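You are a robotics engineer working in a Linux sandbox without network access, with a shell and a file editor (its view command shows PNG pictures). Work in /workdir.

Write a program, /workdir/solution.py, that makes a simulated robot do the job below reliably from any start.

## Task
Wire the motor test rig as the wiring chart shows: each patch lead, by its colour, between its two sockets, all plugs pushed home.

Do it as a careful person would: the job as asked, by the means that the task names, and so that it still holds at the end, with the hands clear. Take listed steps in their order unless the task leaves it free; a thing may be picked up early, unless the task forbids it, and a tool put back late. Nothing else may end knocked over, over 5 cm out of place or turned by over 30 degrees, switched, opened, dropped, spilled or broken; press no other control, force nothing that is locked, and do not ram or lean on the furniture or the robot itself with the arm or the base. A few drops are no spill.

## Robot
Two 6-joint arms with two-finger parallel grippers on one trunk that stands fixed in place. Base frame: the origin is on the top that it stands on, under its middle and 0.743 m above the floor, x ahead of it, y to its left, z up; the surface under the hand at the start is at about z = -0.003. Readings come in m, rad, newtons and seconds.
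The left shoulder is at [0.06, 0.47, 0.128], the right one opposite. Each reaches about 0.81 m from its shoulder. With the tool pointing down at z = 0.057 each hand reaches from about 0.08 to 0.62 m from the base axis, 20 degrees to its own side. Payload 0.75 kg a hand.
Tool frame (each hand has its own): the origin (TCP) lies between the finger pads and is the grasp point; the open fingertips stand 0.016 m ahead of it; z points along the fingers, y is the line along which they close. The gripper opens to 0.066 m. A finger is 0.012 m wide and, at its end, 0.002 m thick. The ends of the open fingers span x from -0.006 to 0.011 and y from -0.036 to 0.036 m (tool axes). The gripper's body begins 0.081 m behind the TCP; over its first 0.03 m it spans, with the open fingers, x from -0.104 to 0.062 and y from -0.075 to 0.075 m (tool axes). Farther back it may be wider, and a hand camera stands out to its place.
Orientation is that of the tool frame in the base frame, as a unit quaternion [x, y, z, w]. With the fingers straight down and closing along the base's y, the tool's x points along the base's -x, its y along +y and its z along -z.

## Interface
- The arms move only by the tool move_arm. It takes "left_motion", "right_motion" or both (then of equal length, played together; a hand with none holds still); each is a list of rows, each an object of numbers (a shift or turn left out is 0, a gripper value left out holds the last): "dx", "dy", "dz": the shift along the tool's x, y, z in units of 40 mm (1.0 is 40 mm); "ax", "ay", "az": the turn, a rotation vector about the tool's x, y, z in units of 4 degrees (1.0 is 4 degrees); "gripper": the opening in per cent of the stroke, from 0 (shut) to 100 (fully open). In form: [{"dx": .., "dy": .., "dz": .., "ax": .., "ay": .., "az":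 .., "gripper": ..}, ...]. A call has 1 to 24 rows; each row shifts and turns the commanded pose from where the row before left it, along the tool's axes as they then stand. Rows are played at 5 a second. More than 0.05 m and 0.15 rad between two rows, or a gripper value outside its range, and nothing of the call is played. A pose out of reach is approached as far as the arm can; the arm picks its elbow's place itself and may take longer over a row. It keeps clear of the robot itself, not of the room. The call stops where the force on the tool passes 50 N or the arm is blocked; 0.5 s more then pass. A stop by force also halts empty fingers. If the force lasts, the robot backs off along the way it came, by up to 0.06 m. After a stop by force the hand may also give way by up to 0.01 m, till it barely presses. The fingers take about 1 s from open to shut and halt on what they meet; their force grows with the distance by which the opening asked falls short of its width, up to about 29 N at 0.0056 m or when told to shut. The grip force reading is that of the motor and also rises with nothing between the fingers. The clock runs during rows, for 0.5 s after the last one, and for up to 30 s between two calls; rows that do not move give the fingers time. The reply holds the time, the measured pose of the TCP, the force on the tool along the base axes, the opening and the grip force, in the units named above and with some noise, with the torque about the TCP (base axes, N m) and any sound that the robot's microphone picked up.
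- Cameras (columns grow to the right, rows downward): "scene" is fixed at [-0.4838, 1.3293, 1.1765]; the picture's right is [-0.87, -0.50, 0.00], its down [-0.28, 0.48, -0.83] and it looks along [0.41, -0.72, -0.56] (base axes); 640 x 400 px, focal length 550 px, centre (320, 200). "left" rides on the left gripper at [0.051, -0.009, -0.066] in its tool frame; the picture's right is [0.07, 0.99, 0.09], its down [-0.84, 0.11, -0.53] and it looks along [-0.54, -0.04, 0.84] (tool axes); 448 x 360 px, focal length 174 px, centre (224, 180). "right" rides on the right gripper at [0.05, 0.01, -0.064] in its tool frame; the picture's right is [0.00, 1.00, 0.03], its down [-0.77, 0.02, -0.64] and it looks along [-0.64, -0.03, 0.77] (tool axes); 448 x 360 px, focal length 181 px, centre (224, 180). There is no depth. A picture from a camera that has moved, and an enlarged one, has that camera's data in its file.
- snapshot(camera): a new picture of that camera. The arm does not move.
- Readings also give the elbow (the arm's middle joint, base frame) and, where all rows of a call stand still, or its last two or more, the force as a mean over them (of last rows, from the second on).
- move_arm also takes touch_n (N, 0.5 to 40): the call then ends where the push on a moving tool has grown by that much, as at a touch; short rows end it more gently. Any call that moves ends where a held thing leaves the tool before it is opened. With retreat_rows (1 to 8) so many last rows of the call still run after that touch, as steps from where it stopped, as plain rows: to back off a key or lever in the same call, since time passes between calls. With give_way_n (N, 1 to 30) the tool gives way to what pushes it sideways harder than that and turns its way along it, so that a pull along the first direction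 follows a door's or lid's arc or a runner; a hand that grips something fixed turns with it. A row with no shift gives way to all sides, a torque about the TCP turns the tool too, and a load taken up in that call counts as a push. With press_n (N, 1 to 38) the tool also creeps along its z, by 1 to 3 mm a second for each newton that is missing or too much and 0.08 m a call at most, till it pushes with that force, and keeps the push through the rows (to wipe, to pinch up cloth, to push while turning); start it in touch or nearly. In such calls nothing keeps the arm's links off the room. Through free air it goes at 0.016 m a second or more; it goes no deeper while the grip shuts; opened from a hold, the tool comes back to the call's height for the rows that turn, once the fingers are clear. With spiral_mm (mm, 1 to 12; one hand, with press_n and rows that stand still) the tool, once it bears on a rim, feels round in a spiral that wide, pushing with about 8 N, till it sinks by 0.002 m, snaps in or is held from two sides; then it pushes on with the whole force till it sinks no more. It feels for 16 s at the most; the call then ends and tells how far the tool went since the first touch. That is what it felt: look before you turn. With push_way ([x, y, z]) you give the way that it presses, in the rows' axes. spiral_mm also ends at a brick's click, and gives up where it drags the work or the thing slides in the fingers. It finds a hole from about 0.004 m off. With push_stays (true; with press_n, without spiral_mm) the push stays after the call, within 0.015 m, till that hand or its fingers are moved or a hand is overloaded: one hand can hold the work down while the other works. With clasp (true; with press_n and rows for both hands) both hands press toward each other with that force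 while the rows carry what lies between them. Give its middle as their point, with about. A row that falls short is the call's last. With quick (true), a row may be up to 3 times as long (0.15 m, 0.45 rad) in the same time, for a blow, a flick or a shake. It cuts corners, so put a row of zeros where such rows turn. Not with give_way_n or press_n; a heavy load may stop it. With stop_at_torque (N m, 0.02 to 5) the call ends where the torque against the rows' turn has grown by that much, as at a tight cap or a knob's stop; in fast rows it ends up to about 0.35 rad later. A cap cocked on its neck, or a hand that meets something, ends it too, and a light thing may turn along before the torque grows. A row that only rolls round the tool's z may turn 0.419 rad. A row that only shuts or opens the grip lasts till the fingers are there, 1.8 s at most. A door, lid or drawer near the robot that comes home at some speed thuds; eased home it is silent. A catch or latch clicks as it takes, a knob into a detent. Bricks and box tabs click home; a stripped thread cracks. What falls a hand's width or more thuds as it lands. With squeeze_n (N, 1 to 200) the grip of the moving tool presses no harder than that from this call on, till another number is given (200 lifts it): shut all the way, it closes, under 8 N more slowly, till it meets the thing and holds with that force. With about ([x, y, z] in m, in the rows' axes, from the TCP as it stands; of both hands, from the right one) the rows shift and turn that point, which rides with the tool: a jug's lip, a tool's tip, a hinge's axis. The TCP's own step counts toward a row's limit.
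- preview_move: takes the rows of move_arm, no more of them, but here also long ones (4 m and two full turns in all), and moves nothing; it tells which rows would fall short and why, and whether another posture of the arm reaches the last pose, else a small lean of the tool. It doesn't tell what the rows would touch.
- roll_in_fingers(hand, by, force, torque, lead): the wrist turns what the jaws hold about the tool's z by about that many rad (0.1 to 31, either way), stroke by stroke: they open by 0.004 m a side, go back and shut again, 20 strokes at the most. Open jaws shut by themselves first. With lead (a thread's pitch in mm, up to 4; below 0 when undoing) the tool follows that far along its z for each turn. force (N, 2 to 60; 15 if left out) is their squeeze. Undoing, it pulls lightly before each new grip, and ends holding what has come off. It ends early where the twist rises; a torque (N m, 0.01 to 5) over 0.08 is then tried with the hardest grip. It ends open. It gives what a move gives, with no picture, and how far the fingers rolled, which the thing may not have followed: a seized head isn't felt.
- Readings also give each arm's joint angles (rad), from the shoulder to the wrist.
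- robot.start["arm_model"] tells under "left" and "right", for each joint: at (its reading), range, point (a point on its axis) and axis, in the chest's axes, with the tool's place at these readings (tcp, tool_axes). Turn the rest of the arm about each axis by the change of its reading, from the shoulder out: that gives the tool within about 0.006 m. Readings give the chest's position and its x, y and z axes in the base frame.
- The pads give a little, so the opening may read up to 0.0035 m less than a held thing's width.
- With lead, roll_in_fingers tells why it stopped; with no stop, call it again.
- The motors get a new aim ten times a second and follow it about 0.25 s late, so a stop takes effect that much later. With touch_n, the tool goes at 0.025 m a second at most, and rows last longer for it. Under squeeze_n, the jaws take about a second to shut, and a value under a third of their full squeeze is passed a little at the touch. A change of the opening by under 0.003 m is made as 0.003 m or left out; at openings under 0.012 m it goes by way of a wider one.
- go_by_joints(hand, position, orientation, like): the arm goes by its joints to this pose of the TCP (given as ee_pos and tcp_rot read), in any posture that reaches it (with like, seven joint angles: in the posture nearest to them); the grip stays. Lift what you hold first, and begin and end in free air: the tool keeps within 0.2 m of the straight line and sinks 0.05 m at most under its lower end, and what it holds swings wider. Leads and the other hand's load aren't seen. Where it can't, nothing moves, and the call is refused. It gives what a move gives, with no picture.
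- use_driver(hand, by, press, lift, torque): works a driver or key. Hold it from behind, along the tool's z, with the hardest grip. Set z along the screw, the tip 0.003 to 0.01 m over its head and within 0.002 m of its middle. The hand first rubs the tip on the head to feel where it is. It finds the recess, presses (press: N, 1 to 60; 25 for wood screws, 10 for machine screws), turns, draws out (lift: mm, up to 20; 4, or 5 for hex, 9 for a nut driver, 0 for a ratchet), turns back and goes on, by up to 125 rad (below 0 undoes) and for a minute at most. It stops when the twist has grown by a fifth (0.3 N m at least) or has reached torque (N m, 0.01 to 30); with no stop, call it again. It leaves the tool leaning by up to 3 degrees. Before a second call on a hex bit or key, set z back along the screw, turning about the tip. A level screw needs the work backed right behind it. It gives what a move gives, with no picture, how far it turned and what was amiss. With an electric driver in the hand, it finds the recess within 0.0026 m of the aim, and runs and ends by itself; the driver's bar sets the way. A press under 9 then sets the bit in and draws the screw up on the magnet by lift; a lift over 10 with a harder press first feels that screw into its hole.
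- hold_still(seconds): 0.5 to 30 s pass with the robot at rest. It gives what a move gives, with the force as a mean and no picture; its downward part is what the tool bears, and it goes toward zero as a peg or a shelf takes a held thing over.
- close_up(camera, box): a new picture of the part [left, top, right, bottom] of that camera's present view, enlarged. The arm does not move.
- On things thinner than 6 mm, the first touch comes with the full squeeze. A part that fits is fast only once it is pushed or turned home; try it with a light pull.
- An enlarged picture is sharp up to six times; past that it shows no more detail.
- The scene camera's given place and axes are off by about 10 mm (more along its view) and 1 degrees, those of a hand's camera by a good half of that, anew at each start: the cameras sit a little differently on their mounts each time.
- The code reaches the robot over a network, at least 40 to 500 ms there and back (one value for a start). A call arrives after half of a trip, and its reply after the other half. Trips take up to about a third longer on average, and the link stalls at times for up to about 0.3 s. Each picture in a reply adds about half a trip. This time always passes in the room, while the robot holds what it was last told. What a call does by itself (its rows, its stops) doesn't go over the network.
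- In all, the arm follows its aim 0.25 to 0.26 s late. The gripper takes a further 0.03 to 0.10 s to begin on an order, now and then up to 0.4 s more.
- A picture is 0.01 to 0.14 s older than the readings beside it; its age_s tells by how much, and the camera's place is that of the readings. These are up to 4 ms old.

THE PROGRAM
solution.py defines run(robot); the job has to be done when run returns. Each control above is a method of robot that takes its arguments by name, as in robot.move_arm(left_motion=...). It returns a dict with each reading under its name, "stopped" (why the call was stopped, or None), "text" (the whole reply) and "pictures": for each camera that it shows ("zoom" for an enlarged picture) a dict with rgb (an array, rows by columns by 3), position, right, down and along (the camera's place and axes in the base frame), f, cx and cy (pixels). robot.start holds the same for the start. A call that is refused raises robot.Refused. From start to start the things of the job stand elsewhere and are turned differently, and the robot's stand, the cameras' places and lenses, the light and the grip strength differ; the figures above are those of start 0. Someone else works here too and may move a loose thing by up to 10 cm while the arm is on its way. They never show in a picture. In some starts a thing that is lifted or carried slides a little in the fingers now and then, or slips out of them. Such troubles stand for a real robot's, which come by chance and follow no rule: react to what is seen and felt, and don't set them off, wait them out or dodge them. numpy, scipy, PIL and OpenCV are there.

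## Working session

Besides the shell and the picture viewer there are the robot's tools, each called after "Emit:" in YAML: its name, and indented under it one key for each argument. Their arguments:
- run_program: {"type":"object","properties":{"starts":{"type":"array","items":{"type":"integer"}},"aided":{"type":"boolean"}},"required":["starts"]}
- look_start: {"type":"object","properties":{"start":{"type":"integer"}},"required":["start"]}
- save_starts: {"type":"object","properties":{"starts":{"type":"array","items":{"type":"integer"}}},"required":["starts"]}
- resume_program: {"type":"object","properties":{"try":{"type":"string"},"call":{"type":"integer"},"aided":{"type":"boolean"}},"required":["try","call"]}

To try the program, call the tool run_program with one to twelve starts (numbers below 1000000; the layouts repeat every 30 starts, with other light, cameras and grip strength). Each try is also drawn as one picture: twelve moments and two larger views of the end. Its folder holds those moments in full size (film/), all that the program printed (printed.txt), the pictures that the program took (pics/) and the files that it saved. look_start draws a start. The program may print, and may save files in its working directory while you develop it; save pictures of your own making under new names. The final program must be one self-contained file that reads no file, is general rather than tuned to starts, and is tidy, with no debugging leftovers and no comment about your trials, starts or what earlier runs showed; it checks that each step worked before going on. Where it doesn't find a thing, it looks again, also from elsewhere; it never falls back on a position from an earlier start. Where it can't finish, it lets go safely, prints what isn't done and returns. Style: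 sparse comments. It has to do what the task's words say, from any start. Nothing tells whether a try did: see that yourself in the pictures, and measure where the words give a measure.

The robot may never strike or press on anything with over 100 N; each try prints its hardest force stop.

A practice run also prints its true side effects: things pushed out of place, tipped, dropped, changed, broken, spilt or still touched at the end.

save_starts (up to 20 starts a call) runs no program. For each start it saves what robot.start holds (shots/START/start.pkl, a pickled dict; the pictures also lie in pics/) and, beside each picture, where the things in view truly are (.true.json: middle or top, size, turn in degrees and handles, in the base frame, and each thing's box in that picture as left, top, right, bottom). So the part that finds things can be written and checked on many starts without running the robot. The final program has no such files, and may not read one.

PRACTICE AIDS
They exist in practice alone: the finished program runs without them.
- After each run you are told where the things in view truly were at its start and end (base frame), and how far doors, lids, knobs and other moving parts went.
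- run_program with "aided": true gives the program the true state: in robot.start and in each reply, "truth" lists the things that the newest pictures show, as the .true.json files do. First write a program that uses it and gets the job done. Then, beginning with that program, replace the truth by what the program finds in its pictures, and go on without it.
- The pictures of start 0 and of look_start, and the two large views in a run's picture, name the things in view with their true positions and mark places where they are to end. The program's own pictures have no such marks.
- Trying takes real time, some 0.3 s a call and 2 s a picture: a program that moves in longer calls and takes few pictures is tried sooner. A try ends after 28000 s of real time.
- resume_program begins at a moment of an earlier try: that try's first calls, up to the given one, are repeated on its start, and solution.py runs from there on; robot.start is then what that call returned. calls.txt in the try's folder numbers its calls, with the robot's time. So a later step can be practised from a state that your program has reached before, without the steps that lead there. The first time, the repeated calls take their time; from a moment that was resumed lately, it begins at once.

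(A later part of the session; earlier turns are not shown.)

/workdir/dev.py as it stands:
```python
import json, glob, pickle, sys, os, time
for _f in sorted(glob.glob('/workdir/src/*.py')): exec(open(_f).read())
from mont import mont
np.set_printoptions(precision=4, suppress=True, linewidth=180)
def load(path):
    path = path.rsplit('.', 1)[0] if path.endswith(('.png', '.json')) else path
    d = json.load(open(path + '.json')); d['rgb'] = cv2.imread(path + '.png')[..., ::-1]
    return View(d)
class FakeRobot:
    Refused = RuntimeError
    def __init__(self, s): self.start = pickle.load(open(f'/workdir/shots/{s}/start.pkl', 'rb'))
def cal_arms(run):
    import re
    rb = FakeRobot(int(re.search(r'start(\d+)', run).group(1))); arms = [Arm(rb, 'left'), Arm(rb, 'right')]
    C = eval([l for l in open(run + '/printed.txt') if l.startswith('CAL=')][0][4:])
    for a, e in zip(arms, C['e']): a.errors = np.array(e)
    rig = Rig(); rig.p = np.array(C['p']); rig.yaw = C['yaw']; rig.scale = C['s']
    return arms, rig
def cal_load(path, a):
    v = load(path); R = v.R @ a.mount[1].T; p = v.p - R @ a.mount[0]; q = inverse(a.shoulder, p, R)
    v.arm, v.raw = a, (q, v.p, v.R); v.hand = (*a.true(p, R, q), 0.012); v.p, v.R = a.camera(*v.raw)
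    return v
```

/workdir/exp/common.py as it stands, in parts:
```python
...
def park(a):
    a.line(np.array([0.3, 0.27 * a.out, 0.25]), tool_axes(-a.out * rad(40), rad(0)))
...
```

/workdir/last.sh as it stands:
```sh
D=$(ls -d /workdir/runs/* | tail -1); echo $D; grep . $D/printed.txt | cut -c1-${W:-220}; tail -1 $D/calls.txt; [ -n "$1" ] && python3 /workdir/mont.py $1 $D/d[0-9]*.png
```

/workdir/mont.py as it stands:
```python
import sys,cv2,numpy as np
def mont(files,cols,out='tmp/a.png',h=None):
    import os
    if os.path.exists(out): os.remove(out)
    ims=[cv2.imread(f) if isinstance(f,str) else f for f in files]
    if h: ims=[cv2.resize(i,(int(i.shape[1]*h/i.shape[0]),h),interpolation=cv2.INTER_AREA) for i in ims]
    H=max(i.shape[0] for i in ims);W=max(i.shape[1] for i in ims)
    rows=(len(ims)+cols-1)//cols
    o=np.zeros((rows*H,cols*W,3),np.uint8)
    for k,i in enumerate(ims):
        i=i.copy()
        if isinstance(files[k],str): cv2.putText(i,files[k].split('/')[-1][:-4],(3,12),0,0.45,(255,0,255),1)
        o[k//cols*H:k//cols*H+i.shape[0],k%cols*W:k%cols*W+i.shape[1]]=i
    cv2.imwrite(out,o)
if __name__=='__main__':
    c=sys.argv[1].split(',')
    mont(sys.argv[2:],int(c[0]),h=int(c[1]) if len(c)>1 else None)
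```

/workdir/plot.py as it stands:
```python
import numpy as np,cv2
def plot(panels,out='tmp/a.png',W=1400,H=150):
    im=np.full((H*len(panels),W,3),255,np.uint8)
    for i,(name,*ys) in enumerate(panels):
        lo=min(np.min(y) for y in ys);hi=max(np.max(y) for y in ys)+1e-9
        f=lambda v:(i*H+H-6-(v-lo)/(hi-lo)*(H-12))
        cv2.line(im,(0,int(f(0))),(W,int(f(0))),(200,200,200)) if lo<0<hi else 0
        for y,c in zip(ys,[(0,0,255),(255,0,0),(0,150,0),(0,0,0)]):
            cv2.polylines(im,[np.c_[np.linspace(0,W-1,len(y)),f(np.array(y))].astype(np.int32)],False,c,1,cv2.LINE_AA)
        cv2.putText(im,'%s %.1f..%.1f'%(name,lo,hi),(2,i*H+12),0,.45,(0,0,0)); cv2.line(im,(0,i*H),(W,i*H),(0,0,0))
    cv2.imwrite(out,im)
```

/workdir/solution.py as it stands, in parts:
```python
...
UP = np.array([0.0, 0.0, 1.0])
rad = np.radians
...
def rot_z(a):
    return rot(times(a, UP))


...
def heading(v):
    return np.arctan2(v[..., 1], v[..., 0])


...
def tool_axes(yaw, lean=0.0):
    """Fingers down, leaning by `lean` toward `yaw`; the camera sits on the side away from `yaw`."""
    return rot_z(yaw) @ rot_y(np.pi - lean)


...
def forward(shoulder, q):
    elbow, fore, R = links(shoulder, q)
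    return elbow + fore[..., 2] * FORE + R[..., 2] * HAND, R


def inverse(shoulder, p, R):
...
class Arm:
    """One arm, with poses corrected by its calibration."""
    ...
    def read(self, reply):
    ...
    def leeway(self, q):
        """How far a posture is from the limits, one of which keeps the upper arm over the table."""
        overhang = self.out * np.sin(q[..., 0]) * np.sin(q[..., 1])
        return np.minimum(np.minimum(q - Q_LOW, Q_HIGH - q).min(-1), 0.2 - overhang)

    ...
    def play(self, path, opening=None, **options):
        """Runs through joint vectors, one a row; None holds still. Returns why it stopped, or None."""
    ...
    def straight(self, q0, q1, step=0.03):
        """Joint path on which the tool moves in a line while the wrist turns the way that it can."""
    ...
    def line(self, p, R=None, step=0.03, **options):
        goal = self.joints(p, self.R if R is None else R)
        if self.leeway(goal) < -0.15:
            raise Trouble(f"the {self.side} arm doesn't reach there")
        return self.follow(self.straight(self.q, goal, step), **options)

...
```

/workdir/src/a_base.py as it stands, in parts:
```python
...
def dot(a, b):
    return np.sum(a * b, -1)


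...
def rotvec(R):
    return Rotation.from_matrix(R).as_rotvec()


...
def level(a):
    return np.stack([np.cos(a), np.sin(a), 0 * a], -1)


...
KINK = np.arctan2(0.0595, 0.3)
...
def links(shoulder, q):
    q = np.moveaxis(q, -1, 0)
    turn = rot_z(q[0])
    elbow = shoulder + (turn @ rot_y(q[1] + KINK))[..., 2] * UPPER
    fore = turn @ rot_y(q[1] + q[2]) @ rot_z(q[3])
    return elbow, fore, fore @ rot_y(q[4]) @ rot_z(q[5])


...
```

Emit:
run_program:
  starts: [11]
  aided: true

```text
start 11: the program ran to its end; ended at 303 s after 267 calls; force stops 0; side effects: none; picture: runs/018_start11/film.png
truly, at the start (base frame, m): red patch lead middle [0.469, -0.402, -0.001]; red banana plug middle [0.416, -0.371, 0.001], turned 25.0 degrees; red banana plug middle [0.373, -0.335, 0.002], turned 54.0 degrees; yellow patch lead middle [0.189, 0.143, -0.003]; yellow banana plug middle [0.136, 0.06, 0.0], turned -22.0 degrees; yellow banana plug middle [0.173, 0.047, 0.0], turned -20.0 degrees; green patch lead middle [0.533, -0.371, -0.003]; green banana plug middle [0.467, -0.315, 0.0], turned 30.0 degrees; green banana plug middle [0.472, -0.286, 0.0], turned 43.0 degrees; white patch lead middle [0.438, 0.248, -0.003]; white banana plug middle [0.452, 0.188, 0.0], turned 25.0 degrees; white banana plug middle [0.405, 0.155, 0.0], turned -5.0 degrees; blue patch lead middle [0.289, 0.183, -0.003]; blue banana plug middle [0.308, 0.101, 0.0], turned 50.0 degrees; blue banana plug middle [0.357, 0.099, 0.0], turned 30.0 degrees; black patch lead middle [0.18, -0.291, -0.003]
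truly, at the end (base frame, m): red patch lead middle [0.469, -0.402, -0.001]; red banana plug middle [0.416, -0.371, 0.001], turned 25.0 degrees; yellow patch lead middle [0.189, 0.143, -0.003]; yellow banana plug middle [0.136, 0.06, 0.0], turned -22.0 degrees; yellow banana plug middle [0.173, 0.047, 0.0], turned -20.0 degrees; green patch lead middle [0.533, -0.371, -0.003]; green banana plug middle [0.467, -0.315, 0.0], turned 30.0 degrees; green banana plug middle [0.472, -0.286, 0.0], turned 43.0 degrees; white patch lead middle [0.438, 0.248, -0.003]; white banana plug middle [0.452, 0.188, 0.0], turned 25.0 degrees; white banana plug middle [0.405, 0.155, 0.0], turned -5.0 degrees; blue patch lead middle [0.289, 0.183, -0.003]; blue banana plug middle [0.308, 0.101, 0.0], turned 50.0 degrees; blue banana plug middle [0.357, 0.099, 0.0], turned 30.0 degrees; black patch lead middle [0.18, -0.291, -0.003]; black banana plug middle [0.104, -0.226, 0.0], turned 25.0 degrees
```

```bash
cd /workdir && W=500 sh last.sh | tail -12; python3 -c "
from plot import *
L=np.load('runs/018_start11/log.npy'); plot([('q%d'%j,L[:,1+j],L[:,7+j],L[:,13+j]) for j in range(6)])"
```

```text
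right_ee_pos: [0.4007, 0.0138, 0.1454]
right_tcp_rot: [-0.446, 0.865, 0.096, 0.21]
right_contact_force: [-4.1, -7.0, -0.1]
right_torque: [-0.1, 0.1, -0.06]
right_width: 0.0661
right_grip_force: 0.0
right_joint angles: [0.967, 0.532, 0.0, 1.147, -0.035, 0.997, 0.026]
right_elbow: [0.176, -0.3021, 0.3559]
right joints allow a turn about the tool's z of: [2.967, -2.967]
chest position: [-0.0, -0.0001, 0.1279]
chest axes: [[1.0, 0.0, 0.0], [0.0, 1.0, 0.0], [0.0, 0.0, 1.0]] {'right_ee_pos': [0.4007, 0.0138, 0.1454], 'right_tcp_rot': [-0.446, 0.865, 0.096, 0.21], 'right_contact_force': [-4.1, -7.0, -0.1], 'right_torque': [-0.1, 0.1, -0.06], 'right_width': 0.0661, 'right_grip_force': 0.0, 'right_joint angles': [0.967, 0.532, 0.0, 1.147, -0.035, 0.997, 0.026], 'right_elbow': [0.176, -0.3021, 0.3559], "right joints allow a turn about the tool's z of": [2.967, -2.967]}
267 303.0 s move_arm
```

View /workdir/tmp/a.png

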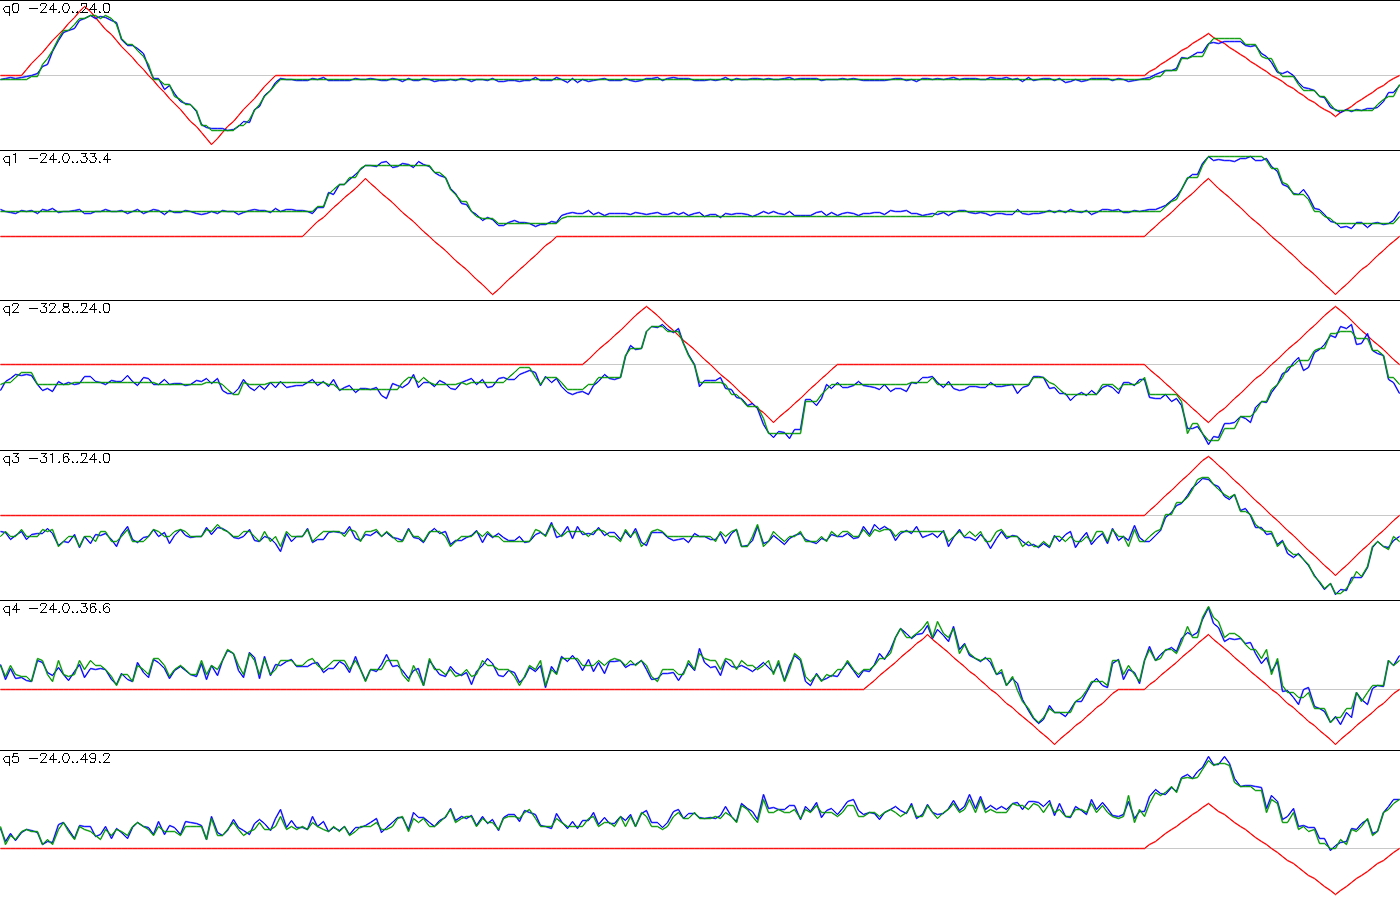

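```bash
cd /workdir && cat > exp/e11.py <<'E'
def main(robot):
    B = Arm(robot, 'right')
    q0 = rad(np.array([55.6, 30., 66.2, -1.4, 56.4, 0]))
    B.line(np.array([0.3, -0.1, 0.25]), tool_axes(0.8, 0.2)); B.line(*forward(B.shoulder, q0))
    np.set_printoptions(precision=1); log = []
    for j in (0, 1, 2, 4, 6):
        e = np.eye(6)[j] if j < 6 else np.array([.6, 1, -1, 1, 1, 1])
        for k in [0] * 4 + list(range(0, 24, 2)) + list(range(24, -24, -2)) + list(range(-24, 2, 2)):
            q = q0 + k * 1e-3 * e; p, R = forward(B.shoulder, q)
            B.read(robot.go_by_joints(hand='right', position=p.tolist(), orientation=Rotation.from_matrix(R).as_quat().tolist(), like=np.insert(q * B.signs, 2, 0).tolist()))
            m = inverse(B.shoulder, B.raw[0], Rotation.from_quat(B.reply['right_tcp_rot']).as_matrix()); log.append(np.r_[j, k * e, 1000 * (m - q0), 1000 * (B.q - q0), B.force])
    np.save('log.npy', log); print(B.reply['text'][:200])
E
cat src/*.py exp/common.py exp/lib9.py exp/e11.py > solution.py
```

```text
(no output)
```

Emit:
run_program:
  starts: [11]
  aided: true

```text
start 11: the program ran to its end; ended at 246 s after 267 calls; force stops 0; side effects: none; picture: runs/019_start11/film.png
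truly, at the start (base frame, m): red patch lead middle [0.469, -0.402, -0.001]; red banana plug middle [0.416, -0.371, 0.001], turned 25.0 degrees; red banana plug middle [0.373, -0.335, 0.002], turned 54.0 degrees; yellow patch lead middle [0.189, 0.143, -0.003]; yellow banana plug middle [0.136, 0.06, 0.0], turned -22.0 degrees; yellow banana plug middle [0.173, 0.047, 0.0], turned -20.0 degrees; green patch lead middle [0.533, -0.371, -0.003]; green banana plug middle [0.467, -0.315, 0.0], turned 30.0 degrees; green banana plug middle [0.472, -0.286, 0.0], turned 43.0 degrees; white patch lead middle [0.438, 0.248, -0.003]; white banana plug middle [0.452, 0.188, 0.0], turned 25.0 degrees; white banana plug middle [0.405, 0.155, 0.0], turned -5.0 degrees; blue patch lead middle [0.289, 0.183, -0.003]; blue banana plug middle [0.308, 0.101, 0.0], turned 50.0 degrees; blue banana plug middle [0.357, 0.099, 0.0], turned 30.0 degrees; black patch lead middle [0.18, -0.291, -0.003]
truly, at the end (base frame, m): red patch lead middle [0.469, -0.402, -0.001]; red banana plug middle [0.416, -0.371, 0.001], turned 25.0 degrees; yellow patch lead middle [0.189, 0.143, -0.003]; yellow banana plug middle [0.136, 0.06, 0.0], turned -22.0 degrees; yellow banana plug middle [0.173, 0.047, 0.0], turned -20.0 degrees; green patch lead middle [0.533, -0.371, -0.003]; green banana plug middle [0.467, -0.315, 0.0], turned 30.0 degrees; green banana plug middle [0.472, -0.286, 0.0], turned 43.0 degrees; white patch lead middle [0.438, 0.248, -0.003]; white banana plug middle [0.452, 0.188, 0.0], turned 25.0 degrees; white banana plug middle [0.405, 0.155, 0.0], turned -5.0 degrees; blue patch lead middle [0.289, 0.183, -0.003]; blue banana plug middle [0.308, 0.101, 0.0], turned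 50.0 degrees; blue banana plug middle [0.357, 0.099, 0.0], turned 30.0 degrees; black patch lead middle [0.18, -0.291, -0.003]; black banana plug middle [0.104, -0.226, 0.0], turned 25.0 degrees
```

```bash
cd /workdir && W=500 sh last.sh | tail -12; python3 -c "
from plot import *
L=np.load('runs/019_start11/log.npy'); plot([('q%d'%j,L[:,1+j],L[:,7+j],L[:,13+j]) for j in range(6)],H=110)"
```

```text
/workdir/runs/019_start11
time_s: 246.1
left_ee_pos: [0.3959, 0.4719, 0.29]
left_tcp_rot: [-0.001, 1.0, -0.001, -0.011]
left_contact_force: [-1.9, -0.1, -2.0]
left_torque: [-0.04, -0.11, 0.0]
left_width: 0.0661
left_grip_force
267 246.1 s go_by_joints
```

View /workdir/tmp/a.png

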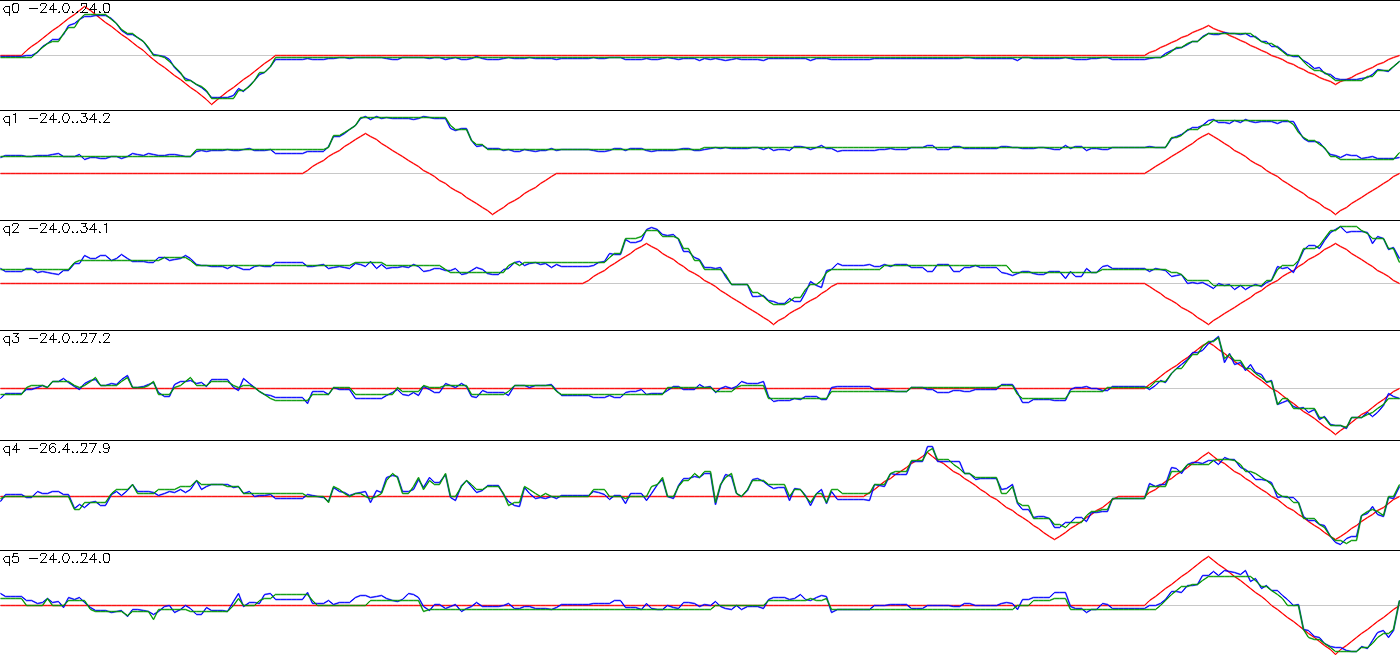

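```bash
cd /workdir && cat > exp/e12.py <<'E'
def main(robot):
    arms = [Arm(robot, 'left'), Arm(robot, 'right')]; log = []; rng = np.random.default_rng(int(arms[0].p[1] * 1e4))
    for a in arms: a.pair = arms
    for B in arms:
        p, R = B.raw; p = p + UP * .01
        B.read(robot.go_by_joints(hand=B.side, position=p.tolist(), orientation=Rotation.from_matrix(R).as_quat().tolist(), like=B.reply[B.side + '_joint angles'])); B.aim = p, R
        park(B)
    for k, B in enumerate(arms):
        for i in range(45):
            while True:
                p = np.array([rng.uniform(.15, .33), B.out * rng.uniform(-.08, .3), rng.uniform(.13, .2)]); R = tool_axes(heading(p - B.shoulder) + rng.uniform(-1.5, 1.5), rng.uniform(0, .6)) @ rot_z(rng.uniform(-.5, .5))
                if i % 3: p = B.aim[0] + rng.normal(0, .015, 3); R = B.aim[1]
                q = inverse(B.shoulder, p, R)
                if B.leeway(q) > .03 and q[1] > -.1 and p[2] > .12: break
            q0 = B.q; path = B.straight(inverse(B.shoulder, *B.aim), q); B.play(path); qa = B.q; B.play([None])
            log.append(np.r_[k, q, inverse(B.shoulder, *B.raw), B.q - (q0 if len(path) < 4 else B.q + path[-4] - path[-1]), B.force, B.reply[B.side + '_torque'], B.q - qa, B.raw[0] - forward(B.shoulder, B.q)[0]])
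        park(B)
    np.save('log.npy', log)
E
cat src/*.py exp/common.py exp/lib9.py exp/e12.py > solution.py
```

```text
(no output)
```

Emit:
run_program:
  starts: [11,1,14]
  aided: true

```text
start 11: the program ran to its end; ended at 261 s after 190 calls; force stops 0; side effects: none; picture: runs/020_start11/film.png
truly, at the start (base frame, m): red patch lead middle [0.469, -0.402, -0.001]; red banana plug middle [0.416, -0.371, 0.001], turned 25.0 degrees; red banana plug middle [0.373, -0.335, 0.002], turned 54.0 degrees; yellow patch lead middle [0.189, 0.143, -0.003]; yellow banana plug middle [0.136, 0.06, 0.0], turned -22.0 degrees; yellow banana plug middle [0.173, 0.047, 0.0], turned -20.0 degrees; green patch lead middle [0.533, -0.371, -0.003]; green banana plug middle [0.467, -0.315, 0.0], turned 30.0 degrees; green banana plug middle [0.472, -0.286, 0.0], turned 43.0 degrees; white patch lead middle [0.438, 0.248, -0.003]; white banana plug middle [0.452, 0.188, 0.0], turned 25.0 degrees; white banana plug middle [0.405, 0.155, 0.0], turned -5.0 degrees; blue patch lead middle [0.289, 0.183, -0.003]; blue banana plug middle [0.308, 0.101, 0.0], turned 50.0 degrees; blue banana plug middle [0.357, 0.099, 0.0], turned 30.0 degrees; black patch lead middle [0.18, -0.291, -0.003]
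truly, at the end (base frame, m): red patch lead middle [0.469, -0.402, -0.001]; red banana plug middle [0.416, -0.371, 0.001], turned 25.0 degrees; red banana plug middle [0.373, -0.335, 0.002], turned 54.0 degrees; yellow patch lead middle [0.189, 0.143, -0.003]; yellow banana plug middle [0.136, 0.06, 0.0], turned -22.0 degrees; yellow banana plug middle [0.173, 0.047, 0.0], turned -20.0 degrees; green patch lead middle [0.533, -0.371, -0.003]; green banana plug middle [0.467, -0.315, 0.0], turned 30.0 degrees; green banana plug middle [0.472, -0.286, 0.0], turned 43.0 degrees; white patch lead middle [0.438, 0.248, -0.003]; white banana plug middle [0.452, 0.188, 0.0], turned 25.0 degrees; white banana plug middle [0.405, 0.155, 0.0], turned -5.0 degrees; blue patch lead middle [0.289, 0.183, -0.003]; blue banana plug middle [0.308, 0.101, 0.0], turned 50.0 degrees; blue banana plug middle [0.357, 0.099, 0.0], turned 30.0 degrees; black patch lead middle [0.18, -0.291, -0.003]

start 1: the program ran to its end; ended at 235 s after 189 calls; force stops 0; side effects: none; picture: runs/020_start1/film.png
truly, at the start (base frame, m): red patch lead middle [0.366, -0.419, -0.003]; red banana plug middle [0.309, -0.342, 0.0], turned 19.0 degrees; red banana plug middle [0.363, -0.314, 0.0], turned -3.0 degrees; yellow patch lead middle [0.17, 0.058, -0.003]; yellow banana plug middle [0.114, -0.034, 0.0], turned -22.0 degrees; yellow banana plug middle [0.16, -0.036, 0.0], turned -26.0 degrees; green patch lead middle [0.507, -0.351, -0.003]; green banana plug middle [0.43, -0.295, 0.0], turned 44.0 degrees; green banana plug middle [0.443, -0.27, 0.0], turned 44.0 degrees; white patch lead middle [0.431, 0.27, -0.003]; white banana plug middle [0.41,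 0.165, 0.0], turned -10.0 degrees; white banana plug middle [0.489, 0.186, 0.0], turned 25.0 degrees; blue patch lead middle [0.28, 0.23, -0.003]; blue banana plug middle [0.289, 0.11, 0.0], turned 7.0 degrees; blue banana plug middle [0.367, 0.191, 0.0], turned 34.0 degrees; black patch lead middle [0.214, -0.331, -0.003]
truly, at the end (base frame, m): red patch lead middle [0.366, -0.419, -0.003]; red banana plug middle [0.309, -0.342, 0.0], turned 19.0 degrees; red banana plug middle [0.363, -0.314, 0.0], turned -3.0 degrees; yellow patch lead middle [0.17, 0.058, -0.003]; yellow banana plug middle [0.114, -0.034, 0.0], turned -22.0 degrees; yellow banana plug middle [0.16, -0.036, 0.0], turned -26.0 degrees; green patch lead middle [0.507, -0.351, -0.003]; green banana plug middle [0.43, -0.295, 0.0], turned 44.0 degrees; green banana plug middle [0.443, -0.27, 0.0], turned 44.0 degrees; white patch lead middle [0.431, 0.27, -0.003]; white banana plug middle [0.41, 0.165, 0.0], turned -10.0 degrees; white banana plug middle [0.489, 0.186, 0.0], turned 25.0 degrees; blue patch lead middle [0.28, 0.23, -0.003]; blue banana plug middle [0.289, 0.11, 0.0], turned 7.0 degrees; blue banana plug middle [0.367, 0.191, 0.0], turned 34.0 degrees; black patch lead middle [0.214, -0.331, -0.003]

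start 14: the program ran to its end; ended at 233 s after 186 calls; force stops 0; side effects: none; picture: runs/020_start14/film.png
truly, at the start (base frame, m): red patch lead middle [0.391, -0.362, 0.0]; red banana plug middle [0.321, -0.332, 0.001], turned 15.0 degrees; red banana plug middle [0.388, -0.237, 0.001], turned 3.0 degrees; yellow patch lead middle [0.263, 0.241, -0.002]; yellow banana plug middle [0.262, 0.127, 0.001], turned -7.0 degrees; yellow banana plug middle [0.321, 0.181, 0.001], turned 15.0 degrees; green patch lead middle [0.417, -0.374, 0.0]; green banana plug middle [0.419, -0.277, 0.001], turned -6.0 degrees; green banana plug middle [0.458, -0.292, 0.001], turned -38.0 degrees; white patch lead middle [0.486, 0.27, -0.002]; white banana plug middle [0.438, 0.168, 0.001], turned -18.0 degrees; white banana plug middle [0.514, 0.189, 0.001], turned -16.0 degrees; blue patch lead middle [0.395, 0.261, -0.002]; blue banana plug middle [0.377, 0.18, 0.001], turned -3.0 degrees; blue banana plug middle [0.396, 0.155, 0.001], turned -5.0 degrees; black patch lead middle [0.278, -0.312, -0.002]
truly, at the end (base frame, m): red patch lead middle [0.391, -0.362, 0.0]; red banana plug middle [0.321, -0.332, 0.001], turned 15.0 degrees; red banana plug middle [0.388, -0.237, 0.001], turned 3.0 degrees; yellow patch lead middle [0.263, 0.241, -0.002]; yellow banana plug middle [0.262, 0.127, 0.001], turned -7.0 degrees; yellow banana plug middle [0.321, 0.181, 0.001], turned 15.0 degrees; green patch lead middle [0.417, -0.374, 0.0]; green banana plug middle [0.419, -0.277, 0.001], turned -6.0 degrees; green banana plug middle [0.458, -0.292, 0.001], turned -38.0 degrees; white patch lead middle [0.486, 0.27, -0.002]; white banana plug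 middle [0.438, 0.168, 0.001], turned -18.0 degrees; white banana plug middle [0.514, 0.189, 0.001], turned -16.0 degrees; blue patch lead middle [0.395, 0.261, -0.002]; blue banana plug middle [0.377, 0.18, 0.001], turned -3.0 degrees; blue banana plug middle [0.396, 0.155, 0.001], turned -5.0 degrees; black patch lead middle [0.278, -0.312, -0.002]
```

```bash
cd /workdir && cat > tmp/t1.py <<'E'
from dev import *
np.set_printoptions(precision=1)
def jac(sh,q):
    p,R=forward(sh,q); p1,R1=forward(sh,q+np.eye(6)*1e-5); return np.c_[p1-p,rotvec(R1@R.T)].T/1e-5
for f in sorted(glob.glob('runs/020*/log.npy')):
  L0=np.load(f)
  for k in (0,1):
    L=L0[L0[:,0]==k]; aim,q,d,W=L[:,1:7],L[:,7:13],L[:,13:19],L[:,19:25]; sh=np.zeros(3)
    lead=(aim-q)*1000; tau=np.array([jac(sh,a).T@w for a,w in zip(q,W)])
    el,fore,R=links(sh,q); e=dot(4*fore[...,2]+.7*R[...,2],level(q[:,0])); tw=np.cross(UP,R[...,2])
    load=np.c_[0*e,(e+7*np.sin(q[:,1]+KINK))/10,e/5,dot(tw,fore[...,2]),dot(tw,fore[...,1]),0*e]
    print(f,k,'late',1000*np.abs(L[:,25:31]).max(0),'fk',1000*L[:,31:].mean(0),1000*L[:,31:].std(0))
    for j in range(6):
        m=np.abs(d[:,j])>.012; s=np.sign(d[:,j]); A=np.c_[np.ones(len(s)),load[:,j],s,s*np.abs(load[:,j]),np.linspace(0,1,len(s))][m]
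        x=np.linalg.lstsq(A,lead[m,j],rcond=None)[0]; A2=np.c_[lead[:,j]/1000,load[:,j],np.ones(len(s)),np.linspace(0,1,len(s))]; y=np.linalg.lstsq(A2,tau[:,j],rcond=None)[0]
        print('  ',j,x,'res %.1f'%np.std(A@x-lead[m,j]),' tau',y,'res %.2f of %.2f'%(np.std(A2@y-tau[:,j]),tau[:,j].std()))
E
./py tmp/t1.py
```

```text
runs/020_start1/log.npy 0 late [2. 3. 5. 4. 4. 6.] fk [0.  0.1 0.1] [0.3 0.3 0.3]
   0 [-0.4  0.   3.4  0.   1.2] res 2.2  tau [-10.6  -0.    0.    0.1] res 0.52 of 0.52
   1 [-12.2 -11.3   1.7  12.9   6.2] res 2.1  tau [14.5  1.9 -0.5 -0.3] res 0.83 of 0.90
   2 [ 24.2 -42.1  20.3 -17.2  -5.9] res 4.8  tau [-227.1   26.   -22.7   -0.7] res 1.78 of 2.88
   3 [-0.9 -9.   1.9  4.8  0.8] res 1.7  tau [ 4.1  0.4  0.  -0.1] res 0.19 of 0.20
   4 [  1.1 -17.    1.8   0.4  -0. ] res 3.7  tau [60.   8.3 -0.6  0.5] res 1.94 of 2.15
   5 [-0.7  0.   4.6  0.   0.9] res 2.2  tau [-15.   0.  -0.  -0.] res 0.06 of 0.10
runs/020_start1/log.npy 1 late [2. 5. 7. 7. 6. 7.] fk [0.  0.2 0.1] [0.3 0.2 0.3]
   0 [-0.6  0.   3.8  0.   0.4] res 2.4  tau [-36.   0.   0.   0.] res 0.77 of 0.79
   1 [  9.4 -39.1   5.8   8.    5.2] res 2.6  tau [40.3  1.3  0.3 -0. ] res 0.80 of 0.91
   2 [-20.3  17.5 -20.4  35.   -4.2] res 4.6  tau [-302.9   17.   -15.6   -1.2] res 1.86 of 3.21
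   3 [ -1.5 -10.2   1.9  -0.9  -0. ] res 1.2  tau [40.9  0.3  0.1 -0.1] res 0.20 of 0.22
   4 [-1.1 -0.7  1.1 -5.4 -3.9] res 3.0  tau [78.8  3.   0.2 -1.1] res 2.19 of 2.25
   5 [-0.1 -0.   6.4  0.  -1.6] res 2.9  tau [-12.6   0.   -0.    0. ] res 0.04 of 0.10
runs/020_start11/log.npy 0 late [2. 3. 7. 5. 4. 5.] fk [0.1 0.  0.2] [0.3 0.2 0.3]
   0 [0.3 0.  5.3 0.  2. ] res 3.7  tau [-44.7  -0.   -0.2   0.4] res 0.93 of 0.98
   1 [  0.8 -26.   13.   -0.8   2.6] res 3.6  tau [24.6  1.3 -0.3  0.4] res 0.86 of 0.92
   2 [ 53.5 -79.1  13.6  -5.6  -0.5] res 6.3  tau [-230.3  -18.3   12.9   -0.4] res 1.72 of 3.09
   3 [-3.2 -8.3  1.4  2.   0.1] res 2.5  tau [ 2.   0.1  0.1 -0.1] res 0.31 of 0.32
   4 [-1.3 -4.7  2.  -0.5  1.7] res 3.9  tau [158.3   0.8   0.4  -0.3] res 2.09 of 2.21
   5 [-0.7  0.   4.7  0.   6.9] res 4.5  tau [-10.8  -0.   -0.    0.1] res 0.06 of 0.09
runs/020_start11/log.npy 1 late [2. 5. 7. 2. 4. 5.] fk [0.1 0.2 0.2] [0.3 0.3 0.4]
   0 [-0.6  0.   2.2  0.   0.6] res 2.5  tau [-26.3   0.   -0.1  -0.1] res 0.61 of 0.62
   1 [ -8.4 -17.6   8.2   3.2   1.5] res 4.3  tau [10.2  2.5 -1.  -0.1] res 0.94 of 0.99
   2 [-20.6  17.9  22.9 -20.8  -1.5] res 7.7  tau [-169.    14.8  -12.3   -0.7] res 2.49 of 3.03
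   3 [ -0.6 -13.1   2.7   0.2   2.6] res 1.4  tau [22.4  0.6  0.  -0.1] res 0.24 of 0.26
   4 [ -0.3 -12.8   2.3   2.4   0.1] res 5.5  tau [ 9.4 -2.6  0.2  0.2] res 2.08 of 2.12
   5 [0.3 0.  5.2 0.  1.2] res 2.9  tau [-10.9   0.    0.   -0. ] res 0.05 of 0.08
runs/020_start14/log.npy 0 late [2. 4. 7. 5. 7. 4.] fk [ 0.1 -0.1  0.2] [0.3 0.2 0.4]
   0 [ 0.5 -0.   4.8  0.  -1. ] res 1.9  tau [-51.    0.   -0.1   0.1] res 0.47 of 0.54
   1 [-10.7 -10.   -2.4  19.5   1.2] res 2.8  tau [32.8  1.7  0.2 -0.7] res 1.02 of 1.12
   2 [-29.4  23.5  75.  -80.   -7.6] res 4.9  tau [-271.8   14.9  -14.4   -2.3] res 1.60 of 3.48
   3 [-0.7 -7.8  2.2  3.4 -0.4] res 1.5  tau [26.3  0.2  0.   0.1] res 0.26 of 0.27
   4 [ -2.5 -10.9   3.4  -8.    9.5] res 4.5  tau [217.    6.   -0.6  -0.7] res 2.09 of 2.34
   5 [ 0.2  0.   6.7  0.  -1.8] res 3.2  tau [-13.8   0.   -0.   -0. ] res 0.06 of 0.11
runs/020_start14/log.npy 1 late [ 2.  5. 11.  7.  7.  5.] fk [0.2 0.1 0.2] [0.3 0.2 0.3]
   0 [-0.  -0.   5.4  0.  -1.4] res 2.3  tau [-38.7   0.    0.1  -0.2] res 0.66 of 0.70
   1 [ -6.6 -15.4   2.7  12.    2.5] res 2.4  tau [-16.8   2.2  -1.5   0.4] res 0.96 of 1.01
   2 [ 27.5 -47.7  17.9 -14.1  -1.2] res 4.9  tau [-234.1  -12.4    7.8   -0.6] res 1.76 of 2.71
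   3 [  1.3 -11.    1.6   3.   -1.5] res 1.6  tau [44.6  0.7  0.  -0. ] res 0.23 of 0.26
   4 [-0.3 -3.1  1.   3.9  1.3] res 4.7  tau [-35.3  -1.9   0.7  -0.7] res 1.83 of 1.87
   5 [-0.5 -0.   6.9  0.   1.2] res 3.2  tau [-13.1   0.   -0.    0. ] res 0.07 of 0.12
```

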